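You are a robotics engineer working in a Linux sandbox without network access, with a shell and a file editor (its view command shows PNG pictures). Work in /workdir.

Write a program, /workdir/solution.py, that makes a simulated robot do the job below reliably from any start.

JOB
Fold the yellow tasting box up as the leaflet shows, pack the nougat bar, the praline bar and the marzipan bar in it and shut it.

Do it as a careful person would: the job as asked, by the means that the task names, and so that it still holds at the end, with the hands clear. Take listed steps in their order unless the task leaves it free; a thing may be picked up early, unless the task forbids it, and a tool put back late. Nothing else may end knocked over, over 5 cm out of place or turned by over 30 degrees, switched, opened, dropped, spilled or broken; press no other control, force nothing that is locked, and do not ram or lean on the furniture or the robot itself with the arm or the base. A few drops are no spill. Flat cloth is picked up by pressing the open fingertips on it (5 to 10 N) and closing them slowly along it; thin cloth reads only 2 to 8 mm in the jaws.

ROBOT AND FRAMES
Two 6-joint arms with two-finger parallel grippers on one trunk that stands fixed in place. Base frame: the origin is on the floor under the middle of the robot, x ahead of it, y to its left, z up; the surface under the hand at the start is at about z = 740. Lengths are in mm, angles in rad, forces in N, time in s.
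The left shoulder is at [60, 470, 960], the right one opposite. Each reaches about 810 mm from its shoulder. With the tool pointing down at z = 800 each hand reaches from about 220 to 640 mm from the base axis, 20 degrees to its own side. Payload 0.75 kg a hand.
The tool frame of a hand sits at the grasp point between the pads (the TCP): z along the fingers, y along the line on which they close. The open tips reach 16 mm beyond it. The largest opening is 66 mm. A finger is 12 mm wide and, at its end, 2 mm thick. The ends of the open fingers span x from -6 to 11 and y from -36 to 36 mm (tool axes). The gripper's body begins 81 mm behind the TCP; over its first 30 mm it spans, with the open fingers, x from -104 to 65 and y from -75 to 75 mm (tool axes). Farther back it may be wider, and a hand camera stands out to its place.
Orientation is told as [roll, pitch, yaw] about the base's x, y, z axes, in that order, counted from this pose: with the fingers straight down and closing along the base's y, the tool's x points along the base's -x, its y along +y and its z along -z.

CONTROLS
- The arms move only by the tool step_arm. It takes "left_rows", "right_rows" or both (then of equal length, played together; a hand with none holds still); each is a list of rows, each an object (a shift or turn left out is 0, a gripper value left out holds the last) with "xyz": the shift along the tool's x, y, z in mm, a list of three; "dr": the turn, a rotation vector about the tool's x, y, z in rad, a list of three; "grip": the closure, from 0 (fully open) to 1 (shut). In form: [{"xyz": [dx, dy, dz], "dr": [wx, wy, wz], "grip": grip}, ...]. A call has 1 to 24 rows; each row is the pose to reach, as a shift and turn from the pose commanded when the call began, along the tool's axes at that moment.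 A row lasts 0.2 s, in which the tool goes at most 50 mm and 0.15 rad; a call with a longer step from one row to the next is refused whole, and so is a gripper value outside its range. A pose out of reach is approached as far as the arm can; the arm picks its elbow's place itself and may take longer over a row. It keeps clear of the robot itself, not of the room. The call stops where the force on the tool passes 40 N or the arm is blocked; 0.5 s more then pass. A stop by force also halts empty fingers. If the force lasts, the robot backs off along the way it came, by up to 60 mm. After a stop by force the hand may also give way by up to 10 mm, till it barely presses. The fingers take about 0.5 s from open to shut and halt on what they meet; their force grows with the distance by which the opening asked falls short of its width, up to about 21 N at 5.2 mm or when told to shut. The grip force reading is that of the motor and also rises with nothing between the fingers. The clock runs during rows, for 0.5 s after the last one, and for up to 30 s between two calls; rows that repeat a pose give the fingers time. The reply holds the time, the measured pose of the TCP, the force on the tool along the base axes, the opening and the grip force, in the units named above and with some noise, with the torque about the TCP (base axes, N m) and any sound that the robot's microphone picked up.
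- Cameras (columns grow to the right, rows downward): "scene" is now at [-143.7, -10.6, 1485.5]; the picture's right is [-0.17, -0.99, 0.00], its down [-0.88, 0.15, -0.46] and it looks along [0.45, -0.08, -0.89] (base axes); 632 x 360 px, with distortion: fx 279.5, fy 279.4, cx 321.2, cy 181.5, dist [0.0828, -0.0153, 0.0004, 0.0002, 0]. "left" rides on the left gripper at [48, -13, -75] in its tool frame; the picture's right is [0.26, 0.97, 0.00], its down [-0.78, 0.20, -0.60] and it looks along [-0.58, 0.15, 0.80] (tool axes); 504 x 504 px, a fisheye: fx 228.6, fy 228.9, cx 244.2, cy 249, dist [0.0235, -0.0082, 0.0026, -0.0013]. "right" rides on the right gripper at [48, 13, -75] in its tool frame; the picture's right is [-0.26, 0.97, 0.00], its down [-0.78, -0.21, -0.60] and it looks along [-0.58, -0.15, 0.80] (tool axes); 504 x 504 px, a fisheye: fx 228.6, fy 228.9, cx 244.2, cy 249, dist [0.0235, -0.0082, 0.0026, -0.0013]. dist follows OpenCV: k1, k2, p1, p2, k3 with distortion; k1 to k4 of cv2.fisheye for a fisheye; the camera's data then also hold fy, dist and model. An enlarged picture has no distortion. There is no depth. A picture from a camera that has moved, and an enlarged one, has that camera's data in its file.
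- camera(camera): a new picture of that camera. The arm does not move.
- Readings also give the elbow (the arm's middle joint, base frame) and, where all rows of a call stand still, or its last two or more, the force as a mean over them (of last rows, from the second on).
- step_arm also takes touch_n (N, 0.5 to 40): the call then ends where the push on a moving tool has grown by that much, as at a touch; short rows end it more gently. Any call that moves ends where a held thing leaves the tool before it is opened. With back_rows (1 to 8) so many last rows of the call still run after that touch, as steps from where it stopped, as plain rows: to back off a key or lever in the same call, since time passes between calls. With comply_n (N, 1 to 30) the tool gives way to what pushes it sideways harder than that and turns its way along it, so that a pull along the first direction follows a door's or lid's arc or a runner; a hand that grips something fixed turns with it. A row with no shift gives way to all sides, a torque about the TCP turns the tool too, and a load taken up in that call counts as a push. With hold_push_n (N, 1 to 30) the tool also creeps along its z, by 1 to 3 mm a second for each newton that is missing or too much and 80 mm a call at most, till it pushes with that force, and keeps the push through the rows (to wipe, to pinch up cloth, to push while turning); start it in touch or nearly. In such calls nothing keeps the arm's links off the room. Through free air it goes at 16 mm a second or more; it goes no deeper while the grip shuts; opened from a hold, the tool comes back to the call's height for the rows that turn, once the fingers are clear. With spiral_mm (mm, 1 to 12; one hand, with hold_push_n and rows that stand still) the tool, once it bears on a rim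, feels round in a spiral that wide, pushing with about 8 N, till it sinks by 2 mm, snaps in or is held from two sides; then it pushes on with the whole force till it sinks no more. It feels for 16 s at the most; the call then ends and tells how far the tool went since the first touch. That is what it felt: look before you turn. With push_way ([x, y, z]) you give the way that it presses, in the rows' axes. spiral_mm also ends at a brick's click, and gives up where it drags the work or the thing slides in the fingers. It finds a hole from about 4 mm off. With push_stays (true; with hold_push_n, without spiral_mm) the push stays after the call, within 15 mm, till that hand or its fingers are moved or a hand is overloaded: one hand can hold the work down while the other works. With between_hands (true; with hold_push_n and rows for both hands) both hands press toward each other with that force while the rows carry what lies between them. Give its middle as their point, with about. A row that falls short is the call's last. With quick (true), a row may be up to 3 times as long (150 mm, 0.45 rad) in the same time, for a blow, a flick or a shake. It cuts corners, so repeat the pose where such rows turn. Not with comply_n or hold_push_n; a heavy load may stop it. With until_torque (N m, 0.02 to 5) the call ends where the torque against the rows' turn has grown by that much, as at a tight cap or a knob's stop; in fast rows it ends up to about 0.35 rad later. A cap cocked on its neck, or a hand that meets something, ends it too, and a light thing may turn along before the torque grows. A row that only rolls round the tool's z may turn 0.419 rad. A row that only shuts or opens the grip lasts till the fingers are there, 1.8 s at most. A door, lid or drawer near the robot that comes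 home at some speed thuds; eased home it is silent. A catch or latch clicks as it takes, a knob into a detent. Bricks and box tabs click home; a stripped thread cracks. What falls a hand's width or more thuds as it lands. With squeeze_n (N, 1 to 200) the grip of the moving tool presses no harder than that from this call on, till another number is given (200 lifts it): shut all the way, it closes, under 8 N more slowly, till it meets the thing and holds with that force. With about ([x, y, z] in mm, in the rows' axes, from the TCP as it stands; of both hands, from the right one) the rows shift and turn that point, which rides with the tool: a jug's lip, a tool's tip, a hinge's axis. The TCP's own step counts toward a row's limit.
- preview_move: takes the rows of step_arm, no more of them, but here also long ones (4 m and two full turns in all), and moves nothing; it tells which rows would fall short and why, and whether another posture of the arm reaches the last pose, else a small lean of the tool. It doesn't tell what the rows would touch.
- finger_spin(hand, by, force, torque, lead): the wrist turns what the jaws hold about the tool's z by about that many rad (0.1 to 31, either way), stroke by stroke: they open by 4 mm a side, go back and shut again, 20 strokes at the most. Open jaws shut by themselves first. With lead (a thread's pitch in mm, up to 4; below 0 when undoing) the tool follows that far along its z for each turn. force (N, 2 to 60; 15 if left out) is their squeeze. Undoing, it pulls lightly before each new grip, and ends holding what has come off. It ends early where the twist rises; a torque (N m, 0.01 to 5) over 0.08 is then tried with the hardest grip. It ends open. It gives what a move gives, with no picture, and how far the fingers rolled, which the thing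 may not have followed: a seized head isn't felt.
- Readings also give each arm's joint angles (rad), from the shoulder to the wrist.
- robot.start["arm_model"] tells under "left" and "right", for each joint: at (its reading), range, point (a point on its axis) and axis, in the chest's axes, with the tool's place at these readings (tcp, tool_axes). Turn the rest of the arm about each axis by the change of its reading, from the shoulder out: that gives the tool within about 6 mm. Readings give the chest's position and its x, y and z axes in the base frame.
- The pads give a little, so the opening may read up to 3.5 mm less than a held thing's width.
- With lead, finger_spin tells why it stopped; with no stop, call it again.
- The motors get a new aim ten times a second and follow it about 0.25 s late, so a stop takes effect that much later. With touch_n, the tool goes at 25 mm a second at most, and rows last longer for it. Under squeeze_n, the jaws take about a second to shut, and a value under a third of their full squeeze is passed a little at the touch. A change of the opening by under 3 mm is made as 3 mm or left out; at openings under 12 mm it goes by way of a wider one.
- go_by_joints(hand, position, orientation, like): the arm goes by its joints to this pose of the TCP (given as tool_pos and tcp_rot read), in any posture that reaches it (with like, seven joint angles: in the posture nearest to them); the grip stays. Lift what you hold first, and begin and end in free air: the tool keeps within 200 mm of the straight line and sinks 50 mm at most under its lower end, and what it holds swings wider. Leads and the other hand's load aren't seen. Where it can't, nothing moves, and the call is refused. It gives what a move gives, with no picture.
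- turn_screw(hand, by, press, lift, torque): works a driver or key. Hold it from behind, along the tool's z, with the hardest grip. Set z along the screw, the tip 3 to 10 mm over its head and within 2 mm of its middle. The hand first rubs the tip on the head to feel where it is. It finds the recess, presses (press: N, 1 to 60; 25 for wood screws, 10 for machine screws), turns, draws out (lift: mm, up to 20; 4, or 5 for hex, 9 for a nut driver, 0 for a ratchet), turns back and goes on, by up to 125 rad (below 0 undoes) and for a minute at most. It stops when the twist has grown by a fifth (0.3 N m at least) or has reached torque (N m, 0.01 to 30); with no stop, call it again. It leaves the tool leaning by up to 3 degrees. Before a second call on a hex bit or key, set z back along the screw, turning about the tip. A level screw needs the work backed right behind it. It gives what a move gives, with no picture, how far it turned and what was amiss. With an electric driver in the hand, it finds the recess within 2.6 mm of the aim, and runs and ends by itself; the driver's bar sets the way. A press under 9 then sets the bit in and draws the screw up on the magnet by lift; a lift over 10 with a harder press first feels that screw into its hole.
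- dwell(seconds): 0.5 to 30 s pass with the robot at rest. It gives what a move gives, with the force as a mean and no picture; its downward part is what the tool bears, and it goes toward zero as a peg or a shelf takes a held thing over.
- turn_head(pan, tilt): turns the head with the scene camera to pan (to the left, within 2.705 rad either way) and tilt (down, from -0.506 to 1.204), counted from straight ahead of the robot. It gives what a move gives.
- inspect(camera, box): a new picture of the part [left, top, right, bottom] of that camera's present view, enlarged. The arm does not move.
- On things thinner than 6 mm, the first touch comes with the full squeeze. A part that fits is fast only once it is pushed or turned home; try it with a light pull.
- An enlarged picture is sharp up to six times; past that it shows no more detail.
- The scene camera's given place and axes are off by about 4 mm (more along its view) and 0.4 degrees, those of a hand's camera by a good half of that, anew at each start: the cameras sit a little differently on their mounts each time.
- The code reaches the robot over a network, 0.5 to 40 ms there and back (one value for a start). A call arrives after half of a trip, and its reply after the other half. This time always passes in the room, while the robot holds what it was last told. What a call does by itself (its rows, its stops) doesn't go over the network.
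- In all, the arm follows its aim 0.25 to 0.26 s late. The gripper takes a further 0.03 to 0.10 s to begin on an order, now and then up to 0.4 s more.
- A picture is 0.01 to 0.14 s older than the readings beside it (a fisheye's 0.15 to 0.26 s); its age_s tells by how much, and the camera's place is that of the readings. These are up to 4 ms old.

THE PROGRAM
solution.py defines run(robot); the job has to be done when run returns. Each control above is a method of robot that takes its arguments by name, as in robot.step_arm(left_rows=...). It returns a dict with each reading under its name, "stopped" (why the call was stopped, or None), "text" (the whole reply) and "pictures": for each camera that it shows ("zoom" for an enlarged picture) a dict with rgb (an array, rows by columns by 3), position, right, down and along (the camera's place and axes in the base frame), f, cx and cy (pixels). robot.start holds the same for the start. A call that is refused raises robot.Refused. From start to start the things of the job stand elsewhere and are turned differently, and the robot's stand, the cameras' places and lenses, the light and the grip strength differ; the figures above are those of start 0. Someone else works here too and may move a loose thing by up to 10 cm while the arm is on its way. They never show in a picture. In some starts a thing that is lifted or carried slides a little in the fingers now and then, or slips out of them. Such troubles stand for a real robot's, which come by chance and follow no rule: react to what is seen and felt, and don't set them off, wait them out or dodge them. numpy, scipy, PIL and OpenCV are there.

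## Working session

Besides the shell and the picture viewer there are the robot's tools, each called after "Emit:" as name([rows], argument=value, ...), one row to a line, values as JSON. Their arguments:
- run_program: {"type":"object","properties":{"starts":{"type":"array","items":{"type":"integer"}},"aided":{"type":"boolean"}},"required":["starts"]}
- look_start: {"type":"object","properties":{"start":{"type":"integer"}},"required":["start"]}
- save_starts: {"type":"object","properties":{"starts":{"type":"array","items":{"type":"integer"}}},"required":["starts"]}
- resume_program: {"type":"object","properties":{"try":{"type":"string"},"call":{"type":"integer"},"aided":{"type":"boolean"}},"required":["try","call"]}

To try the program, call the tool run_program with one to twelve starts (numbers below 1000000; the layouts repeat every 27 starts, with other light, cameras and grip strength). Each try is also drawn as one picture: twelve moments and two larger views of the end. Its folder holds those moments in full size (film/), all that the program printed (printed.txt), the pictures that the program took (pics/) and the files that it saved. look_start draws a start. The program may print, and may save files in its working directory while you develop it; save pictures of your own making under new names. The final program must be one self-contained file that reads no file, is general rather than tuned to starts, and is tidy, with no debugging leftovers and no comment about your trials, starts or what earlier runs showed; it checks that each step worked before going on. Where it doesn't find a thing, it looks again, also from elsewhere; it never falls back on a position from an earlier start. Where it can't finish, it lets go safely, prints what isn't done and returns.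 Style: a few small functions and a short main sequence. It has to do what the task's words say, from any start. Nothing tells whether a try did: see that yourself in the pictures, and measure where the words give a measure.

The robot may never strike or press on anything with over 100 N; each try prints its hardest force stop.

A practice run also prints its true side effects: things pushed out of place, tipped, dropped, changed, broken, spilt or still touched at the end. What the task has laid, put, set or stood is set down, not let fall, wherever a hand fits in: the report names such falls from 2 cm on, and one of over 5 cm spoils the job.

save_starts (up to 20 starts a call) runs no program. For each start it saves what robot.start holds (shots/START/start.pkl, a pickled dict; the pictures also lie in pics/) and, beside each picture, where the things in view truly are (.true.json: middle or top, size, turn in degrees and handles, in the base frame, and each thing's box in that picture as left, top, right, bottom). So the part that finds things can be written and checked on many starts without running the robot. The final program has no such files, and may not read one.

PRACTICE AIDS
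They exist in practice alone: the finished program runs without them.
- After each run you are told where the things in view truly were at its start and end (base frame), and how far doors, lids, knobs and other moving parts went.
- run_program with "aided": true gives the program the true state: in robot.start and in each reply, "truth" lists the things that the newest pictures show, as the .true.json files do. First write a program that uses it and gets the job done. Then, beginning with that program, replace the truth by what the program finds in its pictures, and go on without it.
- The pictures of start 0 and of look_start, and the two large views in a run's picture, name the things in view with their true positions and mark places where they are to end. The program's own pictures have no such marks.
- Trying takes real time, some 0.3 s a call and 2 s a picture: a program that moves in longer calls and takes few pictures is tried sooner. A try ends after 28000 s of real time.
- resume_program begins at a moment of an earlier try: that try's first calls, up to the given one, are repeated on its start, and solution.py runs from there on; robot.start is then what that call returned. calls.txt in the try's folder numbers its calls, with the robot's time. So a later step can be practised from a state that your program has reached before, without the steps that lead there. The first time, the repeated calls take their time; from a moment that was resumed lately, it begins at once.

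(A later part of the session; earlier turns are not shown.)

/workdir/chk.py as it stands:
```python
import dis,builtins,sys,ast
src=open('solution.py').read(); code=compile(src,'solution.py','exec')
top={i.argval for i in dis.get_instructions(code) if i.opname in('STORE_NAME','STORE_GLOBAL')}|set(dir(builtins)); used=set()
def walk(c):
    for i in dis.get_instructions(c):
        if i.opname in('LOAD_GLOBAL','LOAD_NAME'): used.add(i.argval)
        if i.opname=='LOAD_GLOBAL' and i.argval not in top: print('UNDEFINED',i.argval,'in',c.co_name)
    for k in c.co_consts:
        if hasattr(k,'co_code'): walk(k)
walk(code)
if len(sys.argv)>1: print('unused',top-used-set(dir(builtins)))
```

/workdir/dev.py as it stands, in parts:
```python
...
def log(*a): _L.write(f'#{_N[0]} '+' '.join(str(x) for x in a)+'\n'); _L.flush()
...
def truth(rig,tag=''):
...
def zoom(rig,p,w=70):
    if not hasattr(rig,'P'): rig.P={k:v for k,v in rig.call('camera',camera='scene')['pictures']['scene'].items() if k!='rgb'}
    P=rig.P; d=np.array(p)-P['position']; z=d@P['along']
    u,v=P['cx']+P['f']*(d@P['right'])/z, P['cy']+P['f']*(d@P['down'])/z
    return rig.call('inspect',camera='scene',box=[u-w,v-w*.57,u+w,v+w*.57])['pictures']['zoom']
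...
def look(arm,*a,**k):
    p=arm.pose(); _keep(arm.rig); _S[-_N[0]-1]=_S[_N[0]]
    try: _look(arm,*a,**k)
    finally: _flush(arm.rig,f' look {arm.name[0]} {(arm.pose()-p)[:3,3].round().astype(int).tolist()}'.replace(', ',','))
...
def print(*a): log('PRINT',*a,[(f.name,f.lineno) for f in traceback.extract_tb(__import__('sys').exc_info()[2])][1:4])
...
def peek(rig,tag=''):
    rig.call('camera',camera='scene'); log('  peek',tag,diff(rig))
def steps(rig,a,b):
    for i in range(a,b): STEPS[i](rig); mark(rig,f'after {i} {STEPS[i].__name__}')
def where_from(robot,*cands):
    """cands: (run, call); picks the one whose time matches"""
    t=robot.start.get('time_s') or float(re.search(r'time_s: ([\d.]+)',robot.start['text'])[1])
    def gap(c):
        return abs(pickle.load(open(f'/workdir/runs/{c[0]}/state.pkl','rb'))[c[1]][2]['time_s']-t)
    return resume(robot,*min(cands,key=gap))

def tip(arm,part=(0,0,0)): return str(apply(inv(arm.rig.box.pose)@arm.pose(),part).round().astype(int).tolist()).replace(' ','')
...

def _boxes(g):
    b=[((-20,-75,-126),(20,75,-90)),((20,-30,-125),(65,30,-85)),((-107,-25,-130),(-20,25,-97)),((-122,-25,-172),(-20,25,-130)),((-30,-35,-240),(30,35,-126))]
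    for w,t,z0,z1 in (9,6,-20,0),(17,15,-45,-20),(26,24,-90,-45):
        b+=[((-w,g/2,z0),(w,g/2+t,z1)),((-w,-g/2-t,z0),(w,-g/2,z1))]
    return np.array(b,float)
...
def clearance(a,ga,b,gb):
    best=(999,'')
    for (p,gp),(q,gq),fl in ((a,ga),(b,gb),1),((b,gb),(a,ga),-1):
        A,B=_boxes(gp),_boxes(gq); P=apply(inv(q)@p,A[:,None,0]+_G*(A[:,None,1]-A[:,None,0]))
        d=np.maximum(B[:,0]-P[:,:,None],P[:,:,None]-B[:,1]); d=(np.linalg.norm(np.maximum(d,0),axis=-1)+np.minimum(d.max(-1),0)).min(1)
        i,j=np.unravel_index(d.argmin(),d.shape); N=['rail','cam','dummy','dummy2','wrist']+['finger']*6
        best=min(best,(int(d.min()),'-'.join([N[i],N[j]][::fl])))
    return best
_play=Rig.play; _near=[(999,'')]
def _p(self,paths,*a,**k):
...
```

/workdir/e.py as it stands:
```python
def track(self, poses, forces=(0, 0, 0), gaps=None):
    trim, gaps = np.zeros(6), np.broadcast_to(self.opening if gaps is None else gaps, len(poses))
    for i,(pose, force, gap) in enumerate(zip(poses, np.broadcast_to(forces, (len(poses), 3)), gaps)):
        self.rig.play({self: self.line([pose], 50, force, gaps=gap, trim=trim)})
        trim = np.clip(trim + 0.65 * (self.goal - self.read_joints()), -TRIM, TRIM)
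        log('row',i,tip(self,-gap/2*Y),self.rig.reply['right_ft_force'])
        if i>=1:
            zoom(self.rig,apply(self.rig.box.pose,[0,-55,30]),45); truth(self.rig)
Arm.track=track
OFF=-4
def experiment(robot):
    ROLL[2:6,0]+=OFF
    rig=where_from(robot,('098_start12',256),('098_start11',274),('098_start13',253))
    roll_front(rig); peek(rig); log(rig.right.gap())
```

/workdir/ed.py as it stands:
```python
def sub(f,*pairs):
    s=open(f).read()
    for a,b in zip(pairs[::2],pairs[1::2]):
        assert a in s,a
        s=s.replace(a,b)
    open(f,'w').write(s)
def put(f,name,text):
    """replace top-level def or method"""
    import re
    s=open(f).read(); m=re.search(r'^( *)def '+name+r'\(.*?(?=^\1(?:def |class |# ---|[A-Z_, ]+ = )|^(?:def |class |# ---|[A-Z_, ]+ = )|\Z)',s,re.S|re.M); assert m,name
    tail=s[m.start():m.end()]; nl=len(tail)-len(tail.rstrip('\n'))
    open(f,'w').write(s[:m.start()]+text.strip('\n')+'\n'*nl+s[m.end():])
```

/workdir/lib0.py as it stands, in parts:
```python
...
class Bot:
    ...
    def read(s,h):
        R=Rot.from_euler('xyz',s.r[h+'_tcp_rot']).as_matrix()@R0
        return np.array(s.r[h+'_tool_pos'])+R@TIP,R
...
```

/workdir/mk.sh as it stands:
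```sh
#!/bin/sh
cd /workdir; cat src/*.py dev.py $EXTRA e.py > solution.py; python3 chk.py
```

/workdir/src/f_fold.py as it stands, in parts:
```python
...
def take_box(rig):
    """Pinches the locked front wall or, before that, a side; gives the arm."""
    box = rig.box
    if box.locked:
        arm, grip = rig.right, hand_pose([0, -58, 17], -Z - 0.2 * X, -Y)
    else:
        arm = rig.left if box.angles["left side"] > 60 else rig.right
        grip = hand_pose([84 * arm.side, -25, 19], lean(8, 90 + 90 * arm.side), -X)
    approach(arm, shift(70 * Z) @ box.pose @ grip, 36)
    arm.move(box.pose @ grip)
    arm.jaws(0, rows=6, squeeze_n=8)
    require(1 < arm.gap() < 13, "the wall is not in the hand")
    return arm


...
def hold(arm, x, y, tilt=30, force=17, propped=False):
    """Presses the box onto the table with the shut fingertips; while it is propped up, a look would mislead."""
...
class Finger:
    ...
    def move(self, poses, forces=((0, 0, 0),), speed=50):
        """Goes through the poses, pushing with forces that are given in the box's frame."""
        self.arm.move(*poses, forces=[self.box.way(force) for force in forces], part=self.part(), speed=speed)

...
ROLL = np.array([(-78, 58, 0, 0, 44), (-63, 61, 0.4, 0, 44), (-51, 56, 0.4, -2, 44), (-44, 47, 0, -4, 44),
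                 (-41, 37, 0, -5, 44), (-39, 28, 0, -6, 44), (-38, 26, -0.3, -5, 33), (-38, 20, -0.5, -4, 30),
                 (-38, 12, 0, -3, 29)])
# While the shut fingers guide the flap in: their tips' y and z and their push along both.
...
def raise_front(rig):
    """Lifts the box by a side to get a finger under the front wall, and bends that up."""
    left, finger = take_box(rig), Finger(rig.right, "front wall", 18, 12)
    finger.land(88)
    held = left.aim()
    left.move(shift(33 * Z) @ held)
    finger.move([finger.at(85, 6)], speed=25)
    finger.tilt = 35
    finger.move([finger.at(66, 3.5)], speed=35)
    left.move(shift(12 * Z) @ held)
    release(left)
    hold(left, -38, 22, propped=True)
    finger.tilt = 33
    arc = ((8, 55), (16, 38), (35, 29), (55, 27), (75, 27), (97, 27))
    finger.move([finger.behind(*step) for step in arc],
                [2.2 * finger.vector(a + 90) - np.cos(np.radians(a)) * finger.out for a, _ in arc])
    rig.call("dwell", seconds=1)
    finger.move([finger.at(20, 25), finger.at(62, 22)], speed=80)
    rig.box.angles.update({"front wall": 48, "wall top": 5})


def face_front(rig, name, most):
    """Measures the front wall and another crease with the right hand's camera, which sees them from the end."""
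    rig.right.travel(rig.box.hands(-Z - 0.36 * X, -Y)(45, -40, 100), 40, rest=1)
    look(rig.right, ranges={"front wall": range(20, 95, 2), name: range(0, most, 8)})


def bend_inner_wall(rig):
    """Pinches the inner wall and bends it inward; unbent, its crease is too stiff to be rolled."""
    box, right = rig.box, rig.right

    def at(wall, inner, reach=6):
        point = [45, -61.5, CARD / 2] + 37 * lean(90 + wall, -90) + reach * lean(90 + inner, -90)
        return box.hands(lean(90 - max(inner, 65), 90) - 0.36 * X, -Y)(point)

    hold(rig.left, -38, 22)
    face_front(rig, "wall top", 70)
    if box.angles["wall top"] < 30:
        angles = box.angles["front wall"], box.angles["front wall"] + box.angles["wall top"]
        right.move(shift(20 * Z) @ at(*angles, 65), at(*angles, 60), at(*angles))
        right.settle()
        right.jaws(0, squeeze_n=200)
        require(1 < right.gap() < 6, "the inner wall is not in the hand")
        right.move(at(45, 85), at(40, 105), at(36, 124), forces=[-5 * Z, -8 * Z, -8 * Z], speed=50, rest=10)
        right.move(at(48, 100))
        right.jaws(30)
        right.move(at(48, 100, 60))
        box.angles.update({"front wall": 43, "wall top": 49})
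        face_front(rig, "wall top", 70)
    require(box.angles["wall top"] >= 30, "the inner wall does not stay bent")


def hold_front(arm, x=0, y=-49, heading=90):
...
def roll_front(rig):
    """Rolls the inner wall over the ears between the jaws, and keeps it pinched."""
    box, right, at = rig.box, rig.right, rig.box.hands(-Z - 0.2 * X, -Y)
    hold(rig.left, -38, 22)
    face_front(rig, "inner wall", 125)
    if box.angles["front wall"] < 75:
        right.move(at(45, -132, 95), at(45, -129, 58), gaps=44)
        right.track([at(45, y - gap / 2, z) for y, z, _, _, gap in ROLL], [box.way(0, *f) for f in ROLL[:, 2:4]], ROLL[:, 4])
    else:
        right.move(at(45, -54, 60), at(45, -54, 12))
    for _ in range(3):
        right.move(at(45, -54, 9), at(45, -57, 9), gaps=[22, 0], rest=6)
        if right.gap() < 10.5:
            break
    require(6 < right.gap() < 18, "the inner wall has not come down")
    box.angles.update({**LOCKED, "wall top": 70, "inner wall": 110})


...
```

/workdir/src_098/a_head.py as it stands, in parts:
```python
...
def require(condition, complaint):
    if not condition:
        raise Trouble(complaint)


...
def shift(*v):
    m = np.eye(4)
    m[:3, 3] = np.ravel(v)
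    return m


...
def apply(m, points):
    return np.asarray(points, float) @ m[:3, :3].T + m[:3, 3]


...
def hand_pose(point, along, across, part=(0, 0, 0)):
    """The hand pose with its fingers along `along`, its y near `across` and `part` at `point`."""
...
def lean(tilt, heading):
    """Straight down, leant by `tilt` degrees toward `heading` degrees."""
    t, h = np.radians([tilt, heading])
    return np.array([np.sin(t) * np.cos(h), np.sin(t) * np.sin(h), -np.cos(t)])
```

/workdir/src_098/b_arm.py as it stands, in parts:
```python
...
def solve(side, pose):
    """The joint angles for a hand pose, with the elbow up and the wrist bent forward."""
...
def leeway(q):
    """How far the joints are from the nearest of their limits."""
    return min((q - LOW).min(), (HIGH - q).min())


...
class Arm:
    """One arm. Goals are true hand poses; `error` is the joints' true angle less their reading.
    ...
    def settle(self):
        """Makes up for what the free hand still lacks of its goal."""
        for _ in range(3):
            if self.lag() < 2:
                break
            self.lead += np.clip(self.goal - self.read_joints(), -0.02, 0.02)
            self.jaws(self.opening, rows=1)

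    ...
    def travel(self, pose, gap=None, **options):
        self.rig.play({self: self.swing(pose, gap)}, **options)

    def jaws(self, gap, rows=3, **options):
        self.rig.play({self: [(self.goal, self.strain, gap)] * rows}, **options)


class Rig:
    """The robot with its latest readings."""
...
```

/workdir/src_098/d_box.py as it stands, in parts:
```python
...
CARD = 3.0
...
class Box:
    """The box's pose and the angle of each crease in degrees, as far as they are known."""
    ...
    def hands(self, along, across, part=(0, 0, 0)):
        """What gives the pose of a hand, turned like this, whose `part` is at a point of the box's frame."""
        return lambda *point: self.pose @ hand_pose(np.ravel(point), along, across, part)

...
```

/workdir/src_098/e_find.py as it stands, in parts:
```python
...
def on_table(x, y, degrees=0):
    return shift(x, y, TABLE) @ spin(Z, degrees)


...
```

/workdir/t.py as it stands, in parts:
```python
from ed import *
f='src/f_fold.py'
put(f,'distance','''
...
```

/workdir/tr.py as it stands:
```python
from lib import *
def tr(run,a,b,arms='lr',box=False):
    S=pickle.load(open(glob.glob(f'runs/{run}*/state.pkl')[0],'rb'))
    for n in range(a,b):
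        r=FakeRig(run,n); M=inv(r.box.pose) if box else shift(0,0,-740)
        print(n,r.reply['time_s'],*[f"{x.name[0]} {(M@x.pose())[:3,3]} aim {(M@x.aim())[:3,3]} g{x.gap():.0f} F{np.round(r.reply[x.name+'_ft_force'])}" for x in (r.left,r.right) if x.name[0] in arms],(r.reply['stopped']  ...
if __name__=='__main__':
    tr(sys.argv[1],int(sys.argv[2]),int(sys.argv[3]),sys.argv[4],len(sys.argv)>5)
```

Emit:
resume_program(try="098_start12", call=256, aided=true)

```text
start 12: the program ran to its end; ended at 459 s after 20 calls; force stops 1, the hardest at 40 N; side effects: tasting is still touched; tasting inner is still touched; tasting left side is still touched; picture: runs/101_start12/film.png
truly, at the start (base frame, mm): yellow tasting box middle [445.0, 135.0, 741.0], turned 147.0 degrees; nougat bar middle [435.0, -317.0, 750.0], turned -154.0 degrees; yellow tasting box inside top [444.0, 134.0, 743.0], turned 147.0 degrees; praline bar middle [574.0, -256.0, 750.0], turned 165.0 degrees; marzipan bar middle [468.0, 396.0, 750.0], turned 25.0 degrees; yellow tasting box lid flap middle [321.0, -54.0, 741.0], turned to 0.0 degrees (shut 90.0, open 0.0); yellow tasting box right side middle [361.0, 190.0, 741.0], turned to 0.0 degrees (shut 90.0, open 0.0); yellow tasting box right front ear middle [405.0, 258.0, 741.0], turned to 0.0 degrees (shut 90.0, open 0.0); yellow tasting box left lid wing middle [434.0, -46.0, 741.0], turned to 0.0 degrees (shut 90.0, open 0.0); yellow tasting box right back ear middle [318.0, 123.0, 741.0], turned to 0.0 degrees (shut 90.0, open 0.0); yellow tasting box lid middle [360.0, 5.0, 741.0], turned to -0.0 degrees (shut 90.0, open 0.0); yellow tasting box front wall middle [489.0, 203.0, 741.0], turned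 to -0.0 degrees (shut 90.0, open 0.0); yellow tasting box back wall middle [401.0, 68.0, 741.0], turned to -0.0 degrees (shut 90.0, open 0.0); yellow tasting box wall top middle [500.0, 221.0, 741.0], turned to -0.0 degrees (shut 90.0, open 0.0); yellow tasting box inner wall middle [512.0, 239.0, 741.0], turned to 0.0 degrees (shut 90.0, open 0.0); yellow tasting box right lid wing middle [283.0, 53.0, 741.0], turned to 0.0 degrees (shut 90.0, open 0.0)
truly, at the end (base frame, mm): yellow tasting box middle [444.0, 11.0, 741.0], turned -87.0 degrees; nougat bar middle [435.0, -317.0, 750.0], turned -154.0 degrees; yellow tasting box inside top [445.0, 11.0, 743.0], turned -87.0 degrees; praline bar middle [574.0, -256.0, 750.0], turned 165.0 degrees; marzipan bar middle [468.0, 396.0, 750.0], turned 25.0 degrees; yellow tasting box right front ear middle [394.0, -53.0, 762.0], turned to 102.8 degrees (shut 90.0, open 0.0); yellow tasting box left back ear middle [501.0, 77.0, 762.0], turned to 82.5 degrees (shut 90.0, open 0.0); yellow tasting box left side middle [439.0, 94.0, 760.0], turned to 84.3 degrees (shut 90.0, open 0.0); yellow tasting box wall top middle [386.0, 7.0, 779.0], turned to 75.2 degrees (shut 90.0, open 0.0); yellow tasting box inner wall middle [408.0, 9.0, 780.0], turned to 12.0 degrees (shut 90.0, open 0.0); yellow tasting box front wall middle [382.0, 7.0, 760.0], turned to 91.5 degrees (shut 90.0, open 0.0); yellow tasting box left front ear middle [393.0, 71.0, 762.0], turned to 118.9 degrees (shut 90.0, open 0.0); yellow tasting box back wall middle [524.0, 16.0, 742.0], turned to 0.1 degrees (shut 90.0, open 0.0); yellow tasting box right side middle [448.0, -72.0, 760.0], turned to 85.1 degrees (shut 90.0, open 0.0); yellow tasting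 box right back ear middle [508.0, -48.0, 762.0], turned to 83.4 degrees (shut 90.0, open 0.0); yellow tasting box lid middle [599.0, 20.0, 742.0], turned to -0.1 degrees (shut 90.0, open 0.0)
truly, parts that move: yellow tasting box lid flap turns from 90 (shut) to 0 (open) degrees: 0 at the start, 0 to 0 on the way, 0 at the end; yellow tasting box right side turns from 90 (shut) to 0 (open) degrees: 0 at the start, 0 to 85.1 on the way, 85.1 at the end; yellow tasting box right front ear turns from 90 (shut) to 0 (open) degrees: 0 at the start, 0 to 102.8 on the way, 102.8 at the end; yellow tasting box left lid wing turns from 90 (shut) to 0 (open) degrees: 0 at the start, 0 to 0 on the way, 0 at the end; yellow tasting box right back ear turns from 90 (shut) to 0 (open) degrees: 0 at the start, 0 to 83.4 on the way, 83.4 at the end; yellow tasting box lid turns from 90 (shut) to 0 (open) degrees: -0 at the start, -0.1 to -0 on the way, -0.1 at the end; yellow tasting box front wall turns from 90 (shut) to 0 (open) degrees: -0 at the start, -0 to 91.5 on the way, 91.5 at the end; yellow tasting box back wall turns from 90 (shut) to 0 (open) degrees: -0 at the start, -0 to 0.1 on the way, 0.1 at the end
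```

```bash
cd /workdir && cat > rl.sh <<'EOF'
for r in runs/$1*; do echo $r; grep -E "row|TRUE|EXC|peek" $r/log.txt | sed -E 's/^#[0-9]+ +//; s/[LR]BE=[0-9]+//g; s/ +/ /g' | awk '{ if ($1=="TRUE") printf " %s",$0; else printf "\n%s",$0}' | cut -c1-200; echo; done
EOF
sh rl.sh 101
```

```text
runs/101_start12

row 0 [44,-80,56] [-8.2, -8.8, 1.8]
row 1 [47,-63,60] [-9.5, -9.5, 1.6] TRUE 443,9,-87 LS=76 IW=2 RFE=86 WT=54 FW=70 LFE=85 RS=83 
row 2 [47,-55,55] [-9.7, -8.2, 3.2] TRUE 443,9,-87 LS=76 RFE=86 IW=4 WT=68 FW=73 LFE=85 RS=83 
row 3 [46,-45,50] [-6.2, -8.1, 9.4] TRUE 443,9,-87 RFE=88 LS=79 WT=76 IW=7 FW=80 LFE=101 RS=83 
row 4 [46,-40,46] [-8.6, -14.5, 18.7] TRUE 443,9,-87 RFE=96 LS=82 WT=76 IW=12 FW=87 LFE=112 RS=84 
row 5 [45,-36,44] [-9.6, -19.7, 30.4] TRUE 443,10,-87 RFE=102 LS=84 WT=74 IW=14 FW=92 LFE=118 RS=85 
EXC [('experiment', 1716), ('roll_front', 1144), ('track', 1706), ('_p', 1701), ('play', 350)] Trouble('a move fell short: stopped in row 2 (right hand): the force on the tool passed its limit at 40 N
```

```bash
cd /workdir && cat > t26.py <<'EOF'
from lib import *
src=open('dev.py').read(); exec(src[src.index('def _boxes'):src.index('_play=Rig.play')])
box=Box(on_table(430,0,-88))
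def holder(x,y,tilt,heading=0): return box.hands(lean(tilt,heading),-lean(90,heading))(x,y,2)
at=box.hands(-Z-0.2*X,-Y)
roll=[(at(45,y-g/2,z),g) for y,z,_,_,g in ROLL]+[(at(45,-54,9),22),(at(45,-47,11),28)]
face=[(box.hands(-Z-0.36*X,-Y)(45,-40,100),40)]
def b(wall,inner,reach=6):
    point=[45,-61.5,CARD/2]+37*lean(90+wall,-90)+reach*lean(90+inner,-90)
    return box.hands(lean(90-max(inner,65),90)-0.36*X,-Y)(point)
bend=[(b(48,53),40),(b(45,85),3),(b(40,105),3),(b(36,124),3),(b(48,100,60),30)]
for h in [(-38,22,30),(-34,22,24),(-30,22,30),(-26,22,30),(-26,28,30),(-30,22,26),(-38,22,20),(-42,22,16),(-20,22,34),(-10,22,40)]:
    H=holder(*h); q=solve(-1,H)
    print(h,'edge',round(h[0]-4.7-35.3*np.tan(np.radians(h[2]+18))),round(h[0]-1.5-35.3*np.tan(np.radians(h[2]+22))),'lee',round(leeway(q),2),round(q[2],2),[min(clearance(H,0,p,g) for p,g in S) for S in (roll,face,bend)])
EOF
python3 t26.py
```

```text
(-38, 22, 30) edge -82 -85 lee 0.3 1.35 [(24, 'rail-dummy'), (54, 'rail-finger'), (16, 'rail-dummy')]
(-34, 22, 24) edge -70 -72 lee 0.28 1.25 [(13, 'cam-dummy'), (39, 'rail-finger'), (6, 'rail-dummy')]
(-30, 22, 30) edge -74 -77 lee 0.29 1.32 [(22, 'cam-dummy'), (46, 'rail-finger'), (11, 'rail-dummy')]
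(-26, 22, 30) edge -70 -73 lee 0.28 1.3 [(18, 'cam-dummy'), (43, 'rail-finger'), (9, 'rail-dummy')]
(-26, 28, 30) edge -70 -73 lee 0.27 1.27 [(18, 'cam-dummy'), (44, 'rail-finger'), (13, 'rail-dummy')]
(-30, 22, 26) edge -69 -71 lee 0.28 1.26 [(14, 'cam-dummy'), (39, 'rail-finger'), (6, 'rail-dummy')]
(-38, 22, 20) edge -70 -71 lee 0.27 1.21 [(9, 'cam-dummy'), (36, 'rail-finger'), (6, 'rail-dummy')]
(-42, 22, 16) edge -71 -71 lee 0.25 1.16 [(4, 'cam-dummy'), (34, 'rail-finger'), (6, 'rail-dummy')]
(-20, 22, 34) edge -70 -74 lee 0.28 1.33 [(21, 'cam-dummy'), (44, 'rail-finger'), (11, 'rail-dummy')]
(-10, 22, 40) edge -71 -78 lee 0.26 1.35 [(24, 'rail-dummy'), (47, 'rail-finger'), (14, 'rail-dummy')]
```

```bash
cd /workdir && python3 - <<'EOF'
from ed import *
sub('src/f_fold.py','hold(left, -38, 22, propped=True)','hold(left, -25, 25, propped=True)','hold(rig.left, -38, 22)','hold(rig.left, -25, 25)')
sub('e.py','OFF=-4','OFF=0')
EOF
./mk.sh
```

```text
(no output)
```

Emit:
resume_program(try="098_start12", call=256, aided=true)

```text
start 12: the program ran to its end; ended at 460 s after 20 calls; force stops 1, the hardest at 40 N; side effects: tasting is still touched; tasting inner is still touched; picture: runs/102_start12/film.png
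truly, at the start (base frame, mm): yellow tasting box middle [445.0, 135.0, 741.0], turned 147.0 degrees; nougat bar middle [435.0, -317.0, 750.0], turned -154.0 degrees; yellow tasting box inside top [444.0, 134.0, 743.0], turned 147.0 degrees; praline bar middle [574.0, -256.0, 750.0], turned 165.0 degrees; marzipan bar middle [468.0, 396.0, 750.0], turned 25.0 degrees; yellow tasting box lid flap middle [321.0, -54.0, 741.0], turned to 0.0 degrees (shut 90.0, open 0.0); yellow tasting box right side middle [361.0, 190.0, 741.0], turned to 0.0 degrees (shut 90.0, open 0.0); yellow tasting box right front ear middle [405.0, 258.0, 741.0], turned to 0.0 degrees (shut 90.0, open 0.0); yellow tasting box left lid wing middle [434.0, -46.0, 741.0], turned to 0.0 degrees (shut 90.0, open 0.0); yellow tasting box right back ear middle [318.0, 123.0, 741.0], turned to 0.0 degrees (shut 90.0, open 0.0); yellow tasting box lid middle [360.0, 5.0, 741.0], turned to -0.0 degrees (shut 90.0, open 0.0); yellow tasting box front wall middle [489.0, 203.0, 741.0], turned to -0.0 degrees (shut 90.0, open 0.0); yellow tasting box back wall middle [401.0, 68.0, 741.0], turned to -0.0 degrees (shut 90.0, open 0.0); yellow tasting box wall top middle [500.0, 221.0, 741.0], turned to -0.0 degrees (shut 90.0, open 0.0); yellow tasting box inner wall middle [512.0, 239.0, 741.0], turned to 0.0 degrees (shut 90.0, open 0.0); yellow tasting box right lid wing middle [283.0, 53.0, 741.0], turned to 0.0 degrees (shut 90.0, open 0.0)
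truly, at the end (base frame, mm): yellow tasting box middle [444.0, 9.0, 741.0], turned -87.0 degrees; nougat bar middle [435.0, -317.0, 750.0], turned -154.0 degrees; yellow tasting box inside top [445.0, 9.0, 743.0], turned -87.0 degrees; praline bar middle [574.0, -256.0, 750.0], turned 165.0 degrees; marzipan bar middle [468.0, 396.0, 750.0], turned 25.0 degrees; yellow tasting box right front ear middle [392.0, -53.0, 760.0], turned to 97.6 degrees (shut 90.0, open 0.0); yellow tasting box left back ear middle [501.0, 72.0, 759.0], turned to 82.5 degrees (shut 90.0, open 0.0); yellow tasting box wall top middle [386.0, 6.0, 779.0], turned to 89.6 degrees (shut 90.0, open 0.0); yellow tasting box inner wall middle [407.0, 7.0, 775.0], turned to 11.6 degrees (shut 90.0, open 0.0); yellow tasting box left side middle [439.0, 90.0, 760.0], turned to 92.1 degrees (shut 90.0, open 0.0); yellow tasting box front wall middle [382.0, 6.0, 760.0], turned to 89.8 degrees (shut 90.0, open 0.0); yellow tasting box back wall middle [524.0, 14.0, 742.0], turned to 0.0 degrees (shut 90.0, open 0.0); yellow tasting box right side middle [448.0, -72.0, 760.0], turned to 89.5 degrees (shut 90.0, open 0.0); yellow tasting box left front ear middle [390.0, 66.0, 759.0], turned to 110.8 degrees (shut 90.0, open 0.0); yellow tasting box right back ear middle [508.0, -48.0, 760.0], turned to 83.4 degrees (shut 90.0, open 0.0); yellow tasting box lid middle [599.0, 18.0, 742.0], turned to -0.1 degrees (shut 90.0, open 0.0)
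truly, parts that move: yellow tasting box lid flap turns from 90 (shut) to 0 (open) degrees: 0 at the start, 0 to 0 on the way, 0 at the end; yellow tasting box right side turns from 90 (shut) to 0 (open) degrees: 0 at the start, 0 to 89.6 on the way, 89.5 at the end; yellow tasting box right front ear turns from 90 (shut) to 0 (open) degrees: 0 at the start, 0 to 101.2 on the way, 97.6 at the end; yellow tasting box left lid wing turns from 90 (shut) to 0 (open) degrees: 0 at the start, 0 to 1.3 on the way, 1.3 at the end; yellow tasting box right back ear turns from 90 (shut) to 0 (open) degrees: 0 at the start, 0 to 83.4 on the way, 83.4 at the end; yellow tasting box lid turns from 90 (shut) to 0 (open) degrees: -0 at the start, -0.1 to -0 on the way, -0.1 at the end; yellow tasting box front wall turns from 90 (shut) to 0 (open) degrees: -0 at the start, -0 to 91.5 on the way, 89.8 at the end; yellow tasting box back wall turns from 90 (shut) to 0 (open) degrees: -0 at the start, -0 to -0 on the way, 0 at the end
```

```bash
cd /workdir && sh rl.sh 102
```

```text
runs/102_start12

row 0 [44,-79,56] [-7.6, -9.7, 2.6]
row 1 [47,-63,60] [-9.5, -8.7, 2.0] TRUE 443,8,-87 IW=2 LS=76 RFE=86 WT=54 FW=70 LFE=85 RS=83
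row 2 [46,-51,56] [-10.2, -8.7, 3.9] TRUE 443,8,-87 RFE=87 IW=3 WT=64 LS=76 FW=79 LFE=88 RS=83 
row 3 [46,-44,49] [-6.6, -7.6, 10.0] TRUE 443,8,-87 RFE=90 WT=73 IW=8 LS=80 FW=84 LFE=101 RS=84 
row 4 [46,-37,40] [-9.4, -13.1, 14.0] TRUE 443,8,-87 RFE=101 WT=86 LS=91 IW=12 FW=91 RS=89 LFE=114 
row 5 [45,-36,39] [-4.7, -10.2, 25.6] TRUE 443,9,-87 RFE=101 WT=87 LS=92 IW=14 FW=92 RS=90 LFE=114 
EXC [('experiment', 1716), ('roll_front', 1144), ('track', 1706), ('_p', 1701), ('play', 350)] Trouble('a move fell short: stopped in row 1 (right hand): the force on the tool passed its limit at 40 N
```

```bash
cd /workdir && grep -E "raise_front|bend_inner|after 3" runs/098_start1[123]/log.txt | cut -c1-100; python3 - <<'EOF'
from ed import *
put('src/f_fold.py','face_front','''
def face_front(rig, most):
    """Measures the front wall and the inner wall with the right hand's camera, which sees them from the end."""
    rig.right.travel(rig.box.hands(-Z - 0.36 * X, -Y)(45, -40, 100), 40, rest=1)
    look(rig.right, ranges={"front wall": range(20, 95, 2), "inner wall": range(0, most, 8)})
''')
put('src/f_fold.py','bend_inner_wall','''
def bend_inner_wall(rig):
    """Pinches the inner wall above its crease and bends it inward, so that it will hook over the ears."""
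    box, right = rig.box, rig.right

    def at(wall, inner, reach=9):
        point = [45, -61.5, CARD / 2] + 43 * lean(90 + wall, -90) + reach * lean(90 + inner, -90)
        return box.hands(lean(90 - max(inner, 65), 90) - 0.36 * X, -Y)(point)

    hold(rig.left, -25, 25)
    face_front(rig, 70)
    if box.angles["inner wall"] < 25:
        angles = box.angles["front wall"], box.angles["front wall"] + box.angles["wall top"] + box.angles["inner wall"]
        right.move(shift(20 * Z) @ at(*angles, 59), at(*angles, 54), at(*angles))
        right.settle()
        right.jaws(0, squeeze_n=200)
        require(1 < right.gap() < 6, "the inner wall is not in the hand")
        right.move(at(45, 85), at(40, 105), at(34, 126), forces=[-5 * Z, -8 * Z, -8 * Z], speed=50, rest=10)
        right.move(at(48, 100))
        right.jaws(30)
        right.move(at(48, 100, 54))
        box.angles.update({"front wall": 43, "inner wall": 47})
        face_front(rig, 70)
    require(box.angles["inner wall"] >= 25, "the inner wall does not stay bent")
''')
sub('src/f_fold.py','face_front(rig, "inner wall", 125)','face_front(rig, 165)')
sub('e.py',"""    rig=where_from(robot,('098_start12',256),('098_start11',274),('098_start13',253))
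    roll_front(rig); peek(rig); log(rig.right.gap())""","""    rig=where_from(robot,('098_start12',N12))
    steps(rig,4,5)""")
EOF
```

```text
runs/098_start11/log.txt:#223 MARK after 3 fold_ears t 361.1 real 478
runs/098_start11/log.txt:#234 raise_front
runs/098_start11/log.txt:#257 bend_inner_wall
runs/098_start12/log.txt:#202 MARK after 3 fold_ears t 340.5 real 458
runs/098_start12/log.txt:#213 raise_front
runs/098_start12/log.txt:#236 bend_inner_wall
runs/098_start13/log.txt:#201 MARK after 3 fold_ears t 329.8 real 452
runs/098_start13/log.txt:#211 raise_front
runs/098_start13/log.txt:#234 bend_inner_wall
```

```bash
cd /workdir && sed -i 's/N12/213/; s/    steps(rig,4,5)/    fold(rig,"front wall",30,raise_front); persist(rig,bend_inner_wall); persist(rig,lock_front)/' e.py && ./mk.sh
```

```text
(no output)
```

Emit:
resume_program(try="098_start12", call=213, aided=true)

```text
start 12: the program ran to its end; ended at 547 s after 130 calls; force stops 0; side effects: none; picture: runs/103_start12/film.png
truly, at the start (base frame, mm): yellow tasting box middle [445.0, 135.0, 741.0], turned 147.0 degrees; nougat bar middle [435.0, -317.0, 750.0], turned -154.0 degrees; yellow tasting box inside top [444.0, 134.0, 743.0], turned 147.0 degrees; praline bar middle [574.0, -256.0, 750.0], turned 165.0 degrees; marzipan bar middle [468.0, 396.0, 750.0], turned 25.0 degrees; yellow tasting box lid flap middle [321.0, -54.0, 741.0], turned to 0.0 degrees (shut 90.0, open 0.0); yellow tasting box right side middle [361.0, 190.0, 741.0], turned to 0.0 degrees (shut 90.0, open 0.0); yellow tasting box right front ear middle [405.0, 258.0, 741.0], turned to 0.0 degrees (shut 90.0, open 0.0); yellow tasting box left lid wing middle [434.0, -46.0, 741.0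], turned to 0.0 degrees (shut 90.0, open 0.0); yellow tasting box right back ear middle [318.0, 123.0, 741.0], turned to 0.0 degrees (shut 90.0, open 0.0); yellow tasting box lid middle [360.0, 5.0, 741.0], turned to -0.0 degrees (shut 90.0, open 0.0); yellow tasting box front wall middle [489.0, 203.0, 741.0], turned to -0.0 degrees (shut 90.0, open 0.0); yellow tasting box back wall middle [401.0, 68.0, 741.0], turned to -0.0 degrees (shut 90.0, open 0.0); yellow tasting box wall top middle [500.0, 221.0, 741.0], turned to -0.0 degrees (shut 90.0, open 0.0); yellow tasting box inner wall middle [512.0, 239.0, 741.0], turned to 0.0 degrees (shut 90.0, open 0.0); yellow tasting box right lid wing middle [283.0, 53.0, 741.0], turned to 0.0 degrees (shut 90.0, open 0.0)
truly, at the end (base frame, mm): yellow tasting box middle [451.0, 8.0, 742.0], turned -85.0 degrees; nougat bar middle [435.0, -317.0, 750.0], turned -154.0 degrees; yellow tasting box inside top [452.0, 8.0, 743.0], turned -85.0 degrees; praline bar middle [574.0, -256.0, 750.0], turned 165.0 degrees; marzipan bar middle [468.0, 396.0, 750.0], turned 25.0 degrees; yellow tasting box left side middle [443.0, 90.0, 760.0], turned to 88.9 degrees (shut 90.0, open 0.0); yellow tasting box right side middle [458.0, -73.0, 760.0], turned to 88.9 degrees (shut 90.0, open 0.0)
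truly, parts that move: yellow tasting box lid flap turns from 90 (shut) to 0 (open) degrees: 0 at the start, 0 to 0.1 on the way, 0.1 at the end; yellow tasting box right side turns from 90 (shut) to 0 (open) degrees: 0 at the start, -0.1 to 139.8 on the way, 88.9 at the end; yellow tasting box right front ear turns from 90 (shut) to 0 (open) degrees: 0 at the start, -11.9 to 151.2 on the way, 89.4 at the end; yellow tasting box left lid wing turns from 90 (shut) to 0 (open) degrees: 0 at the start, 0 to 4.5 on the way, 1.3 at the end; yellow tasting box right back ear turns from 90 (shut) to 0 (open) degrees: 0 at the start, -11.9 to 147.5 on the way, 83.4 at the end; yellow tasting box lid turns from 90 (shut) to 0 (open) degrees: -0 at the start, -0.1 to 0.9 on the way, 0 at the end; yellow tasting box front wall turns from 90 (shut) to 0 (open) degrees: -0 at the start, -0.6 to 91 on the way, 89.1 at the end; yellow tasting box back wall turns from 90 (shut) to 0 (open) degrees: -0 at the start, -0.1 to 7.2 on the way, -0 at the end
```

```bash
cd /workdir && sh rl.sh 103; grep -vE "row|TRUE" runs/103*/log.txt | cut -c1-160
```

```text
runs/103_start12

peek 439,7,-89 d(-17,-5,-1) FW=87/0 LS=76 LFE=88 RFE=89
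peek NEAR 7 cam-finger 229
peek NEAR 10 rail-dummy 247
row 0 [44,-80,56] [-8.2, -9.4, 3.9]
row 1 [47,-62,60] [-9.2, -8.8, 2.1] TRUE 444,8,-85 IW=64 LS=76 RFE=86 WT=4 FW=71 LFE=85 RS=83
row 2 [46,-51,55] [-9.5, -8.1, 4.2] TRUE 444,8,-85 RFE=88 IW=73 WT=6 LS=76 FW=80 LFE=86 RS=83 
row 3 [46,-44,47] [-7.6, -7.7, 7.2] TRUE 444,8,-85 RFE=89 WT=10 IW=92 LS=76 FW=86 RS=83 LFE=88 
row 4 [45,-39,40] [-5.6, -8.1, 10.9] TRUE 444,8,-85 RFE=91 WT=11 IW=104 FW=91 LS=77 RS=83 LFE=92 
row 5 [44,-35,35] [-4.5, -9.1, 15.5] TRUE 444,8,-85 RFE=93 WT=13 IW=106 FW=91 LS=78 RS=83 LFE=92 
row 6 [44,-36,34] [-6.3, -11.4, 17.1] TRUE 444,8,-85 RFE=92 WT=15 IW=108 FW=91 LS=78 RS=83 LFE=92 
row 7 [42,-33,28] [-2.2, -5.9, 19.0] TRUE 444,8,-85 RFE=91 WT=19 IW=110 FW=91 LS=80 RS=83 LFE=92 
row 8 [48,-34,6] [-2.5, -3.4, 4.2] TRUE 443,8,-86 RFE=90 IW=119 FW=90 WT=20 LS=82 RS=83 LFE=89 
peek NEAR 13 cam-dummy 288
row 0 [46,-78,53] [-6.9, -9.6, 1.0]
row 1 [47,-63,60] [-8.7, -9.3, 1.5] TRUE 450,5,-84 IW=74 LS=84 WT=9 RFE=85 FW=60 LFE=85 RS=84
row 2 [48,-52,55] [-8.0, -9.0, 1.9] TRUE 450,5,-84 RFE=85 IW=85 WT=11 LS=84 FW=68 LFE=85 RS=84 
row 3 [47,-46,44] [-7.6, -8.5, 5.6] TRUE 450,5,-84 RFE=86 WT=14 IW=104 LS=84 FW=70 RS=83 LFE=86 
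row 4 [46,-39,37] [-5.9, -8.6, 6.0] TRUE 450,5,-84 RFE=88 WT=15 IW=110 FW=82 LS=85 RS=85 LFE=88 
row 5 [45,-37,27] [-5.5, -7.2, 6.4] TRUE 450,5,-84 RFE=89 WT=17 IW=123 FW=87 LS=86 RS=86 LFE=89 
row 6 [45,-40,25] [-7.6, -9.0, 5.0] TRUE 450,5,-84 RFE=89 WT=17 IW=126 FW=88 LS=87 RS=87 LFE=89 
row 7 [43,-37,20] [-2.6, -5.0, 5.3] TRUE 450,5,-84 RFE=89 IW=128 WT=17 FW=89 LS=87 RS=87 LFE=89 
row 8 [45,-34,13] [-4.4, -5.7, 4.4] TRUE 450,5,-84 RFE=89 IW=126 FW=88 WT=17 LS=87 RS=87 LFE=89 

#213 raise_front
#215  look l [0,0,-1] 0.02 431,6,-89 d(-10,-4,-1) LS=81 LFE=85 LBE=83 RFE=85 RBE=84 RS=84
#220  look r [0,3,-3] 0.01 430,6,-90 d(-8,-4,0)
#229   held (-25, 25) [-27,27,5]
#232   peek  439,7,-89 d(-17,-5,-1) FW=87/0 LS=76 LFE=88 RFE=89
#235   peek NEAR 7 cam-finger 229
#236  survey 0.03 439,7,-89 d(-10,-4,-0) LFE=85 RFE=85
#236 bend_inner_wall
#238  look l [0,0,0] 0.01 439,7,-89 d(-10,-5,-0) FW=44
#240   held (-25, 25) [-27,25,5]
#242  look r [0,1,4] 0.02 440,8,-89 d(-9,-3,-0)
#253  look r [0,1,0] 0.01 441,9,-86 d(-7,-4,-1) IW=49
#255   peek NEAR 10 rail-dummy 247
#256  survey 0.04 442,8,-86 d(-10,-4,0)
#256 lock_front
#258  look l [0,0,0] 0.01 442,8,-86 d(-10,-5,0)
#260   held (-25, 25) [-26,26,5]
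#262  look r [-3,1,0] 0.01 444,7,-85 d(-11,-2,-1) IW=49/42 FW=41
#284 PRINT lock_front: the inner wall has not come down [('lock_front', 1158), ('roll_front', 1151), ('require', 26)]
#294   peek NEAR 13 cam-dummy 288
#295  survey 0.03 449,4,-84 d(-9,-5,-0) LS=84
#295 lock_front
#297  look l [0,0,1] 0.01 449,4,-84 d(-9,-5,-0) IW=74/42 FW=52 WT=9
#299   held (-25, 25) [-26,24,6]
#301  look r [0,-3,1] 0.01 450,4,-84 d(-10,-2,-1) WT=9/3
#324  look l [1,1,2] 0.02 451,5,-84 tilt1 d(-10,-4,-1) RFE=90 IW=121/110 FW=91 WT=58/70 RS=89 LFE=90 LS=89
#337 TXT heard: click, click
#343  survey 0.02 451,8,-85 d(-8,-5,-0)
```

```bash
cd /workdir && python3 tr.py 103_start12 278 286 r b; python3 tr.py 103_start12 318 324 r b; python3 tr.py 103_start12 325 340 lr b | cut -c1-200; python3 tr.py 103_start12 223 233 l b
```

```text
278 461.4 r [ 42.  -48.3  27.4] aim [ 45. -53.  20.] g30 F[-2. -6. 19.] 
279 461.4 r [ 42.  -48.3  27.4] aim [ 45. -53.  20.] g30 F[-2. -6. 19.] 
280 464.0 r [ 47.5 -48.3   5.7] aim [ 45.  -52.5  12. ] g28 F[-2. -3.  4.] stopped in row 1 (right hand):
281 464.0 r [ 47.5 -48.3   5.7] aim [ 45.  -52.5  12. ] g28 F[-2. -3.  4.] stopped in row 1 (right hand):
282 466.2 r [ 48.  -52.9   5.7] aim [ 45. -57.   9.] g28 F[13. 12. -6.] 
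283 468.4 r [ 48.7 -53.1   6.4] aim [ 45. -57.   9.] g28 F[10.  8. -2.] 
284 471.0 r [ 48.6 -53.4   6.1] aim [ 45. -57.   9.] g27 F[10.  8. -3.] 
285 472.0 r [ 48.3 -53.6   6.2] aim [ 45. -57.   9.] g27 F[ 5.  4. -0.] 
318 512.2 r [ 44.5 -48.7  13. ] aim [ 45.  -52.5  12. ] g28 F[-4. -6.  4.] 
319 512.2 r [ 44.5 -48.7  13. ] aim [ 45.  -52.5  12. ] g28 F[-4. -6.  4.] 
320 514.4 r [ 44.4 -56.6   9.1] aim [ 45. -57.   9.] g9 F[4. 5. 0.] 
321 517.0 r [ 44.3 -57.1   9.1] aim [ 45. -57.   9.] g8 F[ 5.  7. -4.] 
322 520.4 r [ 44.3 -57.1   9.1] aim [ 45. -57.   9.] g8 F[ 6.  6. -3.] 
323 522.1 r [ 44.3 -57.1   9.1] aim [ 45. -57.   9.] g8 F[ 5.  6. -2.] 
325 523.6 l [-52.6 -43.   44.7] aim [-52. -45.  42.] g0 F[-8. 10. 11.] r [ 44.5 -56.4   9.2] aim [ 44.4 -57.2   9. ] g8 F[ 5.  5. -2.] 
326 524.4 l [-51.9 -42.5  44.7] aim [-52. -45.  42.] g0 F[-7.  9. 12.] r [ 44.9 -56.    9.2] aim [ 44.4 -57.2   9. ] g8 F[ 6.  4. -2.] 
327 525.1 l [-51.3 -42.   44.7] aim [-52. -45.  42.] g0 F[-4.  9. 12.] r [ 45.6 -55.5   9.2] aim [ 44.4 -57.2   9. ] g8 F[ 5.  4. -0.] 
328 525.9 l [-51.2 -42.1  44.6] aim [-52. -45.  42.] g0 F[-2. 10. 12.] r [ 45.7 -55.5   9.1] aim [ 44.4 -57.2   9. ] g8 F[ 6.  4. -3.] 
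329 527.1 l [-51.2 -42.3  44.4] aim [-52. -45.  42.] g0 F[-3.  8. 12.] r [ 45.7 -55.5   9.1] aim [ 44.4 -57.2   9. ] g9 F[ 8.  7. -1.] 
330 528.2 l [-52.9 -42.4  44.1] aim [-52. -45.  42.] g0 F[ 4. -9. 17.] r [ 44.  -56.5   9. ] aim [ 44.4 -57.2   9. ] g9 F[ 8.  8. -3.] 
331 529.4 l [-53.  -42.4  44.1] aim [-52. -45.  42.] g0 F[ 2. -8. 18.] r [ 43.9 -56.5   9. ] aim [ 44.4 -57.2   9. ] g9 F[ 8.  8. -3.] 
332 530.3 l [-53.3 -42.4  43.6] aim [-52. -45.  42.] g0 F[  5. -10.  21.] r [ 43.7 -56.4   9. ] aim [ 44.4 -57.2   9. ] g9 F[ 8.  9. -3.] 
333 531.5 l [-53.5 -42.3  43.4] aim [-52. -45.  42.] g0 F[ 4. -9. 21.] r [ 43.5 -56.5   8.8] aim [ 44.4 -57.2   9. ] g8 F[ 8.  9. -3.] 
334 532.6 l [-51.  -42.5  48.1] aim [-52. -45.  42.] g0 F[ 0. -0. -1.] r [ 43.5 -56.6   8.7] aim [ 44.4 -57.2   9. ] g8 F[ 8.  8. -2.] 
335 533.8 l [-51.  -42.5  48.1] aim [-52. -45.  42.] g0 F[ 1.  0. -0.] r [ 43.5 -56.6   8.7] aim [ 44.4 -57.2   9. ] g8 F[ 8.  8. -3.] 
336 535.0 l [-53.9 -43.5  43.1] aim [-52. -45.  42.] g0 F[-2. -6. 23.] r [ 42.7 -57.    8.9] aim [ 44.4 -57.2   9. ] g8 F[ 7.  9. -5.] 
337 536.1 l [-54.7 -43.4  42.1] aim [-52. -45.  42.] g0 F[-1. -6. 23.] r [ 42.4 -57.7   8.8] aim [ 44.4 -57.2   9. ] g9 F[ 5.  7. -5.] 
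338 537.2 l [-55.4 -43.6  41.6] aim [-52. -45.  42.] g0 F[ -0. -11.  27.] r [ 42.  -58.2   8.8] aim [ 44.4 -57.2   9. ] g9 F[ 2.  4. -5.] 
339 538.5 l [-56.4 -42.6  40.7] aim [-52. -45.  42.] g0 F[ 1. -9. 26.] r [ 43.2 -58.3   8. ] aim [ 44.4 -57.2   9. ] g36 F[ 8. 10. -4.] 
223 376.0 l [-85.4 -26.2  49.9] aim [-83.5 -25.8  52. ] g3 F[-0.  1. -6.] 
224 377.0 l [-83.1 -24.9  31.1] aim [-83.5 -25.8  31. ] g3 F[ 3. -2.  3.] 
225 378.8 l [-83.1 -24.9  30.9] aim [-83.5 -25.8  31. ] g24 F[-2.  1. -0.] 
226 380.1 l [-85.5 -27.5  76.4] aim [-83.5 -25.8  80. ] g24 F[-1.  1. -6.] 
227 381.7 l [-27.4  23.1  61.6] aim [-25.  25.  65.] g0 F[-11.   9.   3.] 
228 383.2 l [-24.8  27.2   5.4] aim [-25.  25.   2.] g0 F[-10.   7.  10.] 
229 384.8 l [-27.5  26.7   5.4] aim [-25.  25.   2.] g0 F[  5. -10.  24.] 
230 388.0 l [-28.4  27.2   5.5] aim [-25.  25.   2.] g0 F[ 5. -7. 26.] 
231 389.5 l [-28.4  27.3   5.5] aim [-25.  25.   2.] g0 F[ 4. -8. 26.] 
232 389.5 l [-28.4  27.3   5.5] aim [-25.  25.   2.] g0 F[ 4. -8. 26.] 
```

```bash
cd /workdir && python3 - <<'EOF'
from ed import *
sub('src/f_fold.py','''(-41, 37, 0, -5, 44), (-39, 28, 0, -6, 44), (-38, 26, -0.3, -5, 33), (-38, 20, -0.5, -4, 30),
                 (-38, 12, 0, -3, 29)])''','''(-42, 38, -0.5, -5, 44), (-42, 31, -1, -5, 44), (-44, 25, -2, -5, 42), (-47, 20, -2, -4, 36)])''',
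'hand_pose([84 * arm.side, -25, 19], lean(8, 90 + 90 * arm.side), -X)','hand_pose([83 * arm.side, -25, 19], -Z, -X)',
'''        right.move(at(45, -54, 60), at(45, -54, 12))
    for _ in range(3):
        right.move(at(45, -54, 9), at(45, -57, 9), gaps=[22, 0], rest=6)
        if right.gap() < 10.5:
            break
''','''        right.move(at(45, -54, 60), at(45, -54, 20))
    for number, height in enumerate((16, 9, 13, 9)):
        right.move(at(45, -55, height + 3), at(45, -57, height), forces=-2 * Z, gaps=[22, 0], rest=6)
        if number and right.gap() < 10.5:
            break
''')
sub('e.py','Arm.track=track','''Arm.track=track
_mv=Arm.move
def mv(self,*a,**k):
    _mv(self,*a,**k)
    if k.get('rest')==6: log('row p',tip(self),self.gap()); zoom(self.rig,apply(self.rig.box.pose,[0,-55,30]),45); truth(self.rig)
Arm.move=mv
_pr=Arm.press
def pr(self,*a,**k):
    _pr(self,*a,**k)
    if self.rig.box.angles['inner wall']>90: log('row press',tip(self),a); zoom(self.rig,apply(self.rig.box.pose,[0,-55,30]),45); truth(self.rig)
Arm.press=pr''')
EOF
./mk.sh
```

```text
(no output)
```

Emit:
resume_program(try="098_start12", call=213, aided=true)

```text
start 12: the program ran to its end; ended at 498 s after 97 calls; force stops 0; side effects: none; picture: runs/104_start12/film.png
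truly, at the start (base frame, mm): yellow tasting box middle [445.0, 135.0, 741.0], turned 147.0 degrees; nougat bar middle [435.0, -317.0, 750.0], turned -154.0 degrees; yellow tasting box inside top [444.0, 134.0, 743.0], turned 147.0 degrees; praline bar middle [574.0, -256.0, 750.0], turned 165.0 degrees; marzipan bar middle [468.0, 396.0, 750.0], turned 25.0 degrees; yellow tasting box lid flap middle [321.0, -54.0, 741.0], turned to 0.0 degrees (shut 90.0, open 0.0); yellow tasting box right side middle [361.0, 190.0, 741.0], turned to 0.0 degrees (shut 90.0, open 0.0); yellow tasting box right front ear middle [405.0, 258.0, 741.0], turned to 0.0 degrees (shut 90.0, open 0.0); yellow tasting box left lid wing middle [434.0, -46.0, 741.0], turned to 0.0 degrees (shut 90.0, open 0.0); yellow tasting box right back ear middle [318.0, 123.0, 741.0], turned to 0.0 degrees (shut 90.0, open 0.0); yellow tasting box lid middle [360.0, 5.0, 741.0], turned to -0.0 degrees (shut 90.0, open 0.0); yellow tasting box front wall middle [489.0, 203.0, 741.0], turned to -0.0 degrees (shut 90.0, open 0.0); yellow tasting box back wall middle [401.0, 68.0, 741.0], turned to -0.0 degrees (shut 90.0, open 0.0); yellow tasting box wall top middle [500.0, 221.0, 741.0], turned to -0.0 degrees (shut 90.0, open 0.0); yellow tasting box inner wall middle [512.0, 239.0, 741.0], turned to 0.0 degrees (shut 90.0, open 0.0); yellow tasting box right lid wing middle [283.0, 53.0, 741.0], turned to 0.0 degrees (shut 90.0, open 0.0)
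truly, at the end (base frame, mm): yellow tasting box middle [442.0, 19.0, 741.0], turned -84.0 degrees; nougat bar middle [435.0, -317.0, 750.0], turned -154.0 degrees; yellow tasting box inside top [444.0, 19.0, 743.0], turned -84.0 degrees; praline bar middle [574.0, -256.0, 750.0], turned 165.0 degrees; marzipan bar middle [468.0, 396.0, 750.0], turned 25.0 degrees; yellow tasting box left side middle [433.0, 100.0, 760.0], turned to 88.7 degrees (shut 90.0, open 0.0); yellow tasting box left front ear middle [378.0, 71.0, 760.0], turned to 89.4 degrees (shut 90.0, open 0.0); yellow tasting box right side middle [451.0, -63.0, 760.0], turned to 88.7 degrees (shut 90.0, open 0.0); yellow tasting box left back ear middle [496.0, 86.0, 760.0], turned to 82.5 degrees (shut 90.0, open 0.0)
truly, parts that move: yellow tasting box lid flap turns from 90 (shut) to 0 (open) degrees: 0 at the start, 0 to 0 on the way, 0 at the end; yellow tasting box right side turns from 90 (shut) to 0 (open) degrees: 0 at the start, 0 to 88.7 on the way, 88.7 at the end; yellow tasting box right front ear turns from 90 (shut) to 0 (open) degrees: 0 at the start, 0 to 92 on the way, 89.4 at the end; yellow tasting box left lid wing turns from 90 (shut) to 0 (open) degrees: 0 at the start, 0 to 1.4 on the way, 1.3 at the end; yellow tasting box right back ear turns from 90 (shut) to 0 (open) degrees: 0 at the start, 0 to 83.5 on the way, 83.4 at the end; yellow tasting box lid turns from 90 (shut) to 0 (open) degrees: -0 at the start, -0.2 to 1 on the way, -0.1 at the end; yellow tasting box front wall turns from 90 (shut) to 0 (open) degrees: -0 at the start, -0.8 to 90.8 on the way, 89.2 at the end; yellow tasting box back wall turns from 90 (shut) to 0 (open) degrees: -0 at the start, -0.1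 to 0.9 on the way, 0 at the end
```

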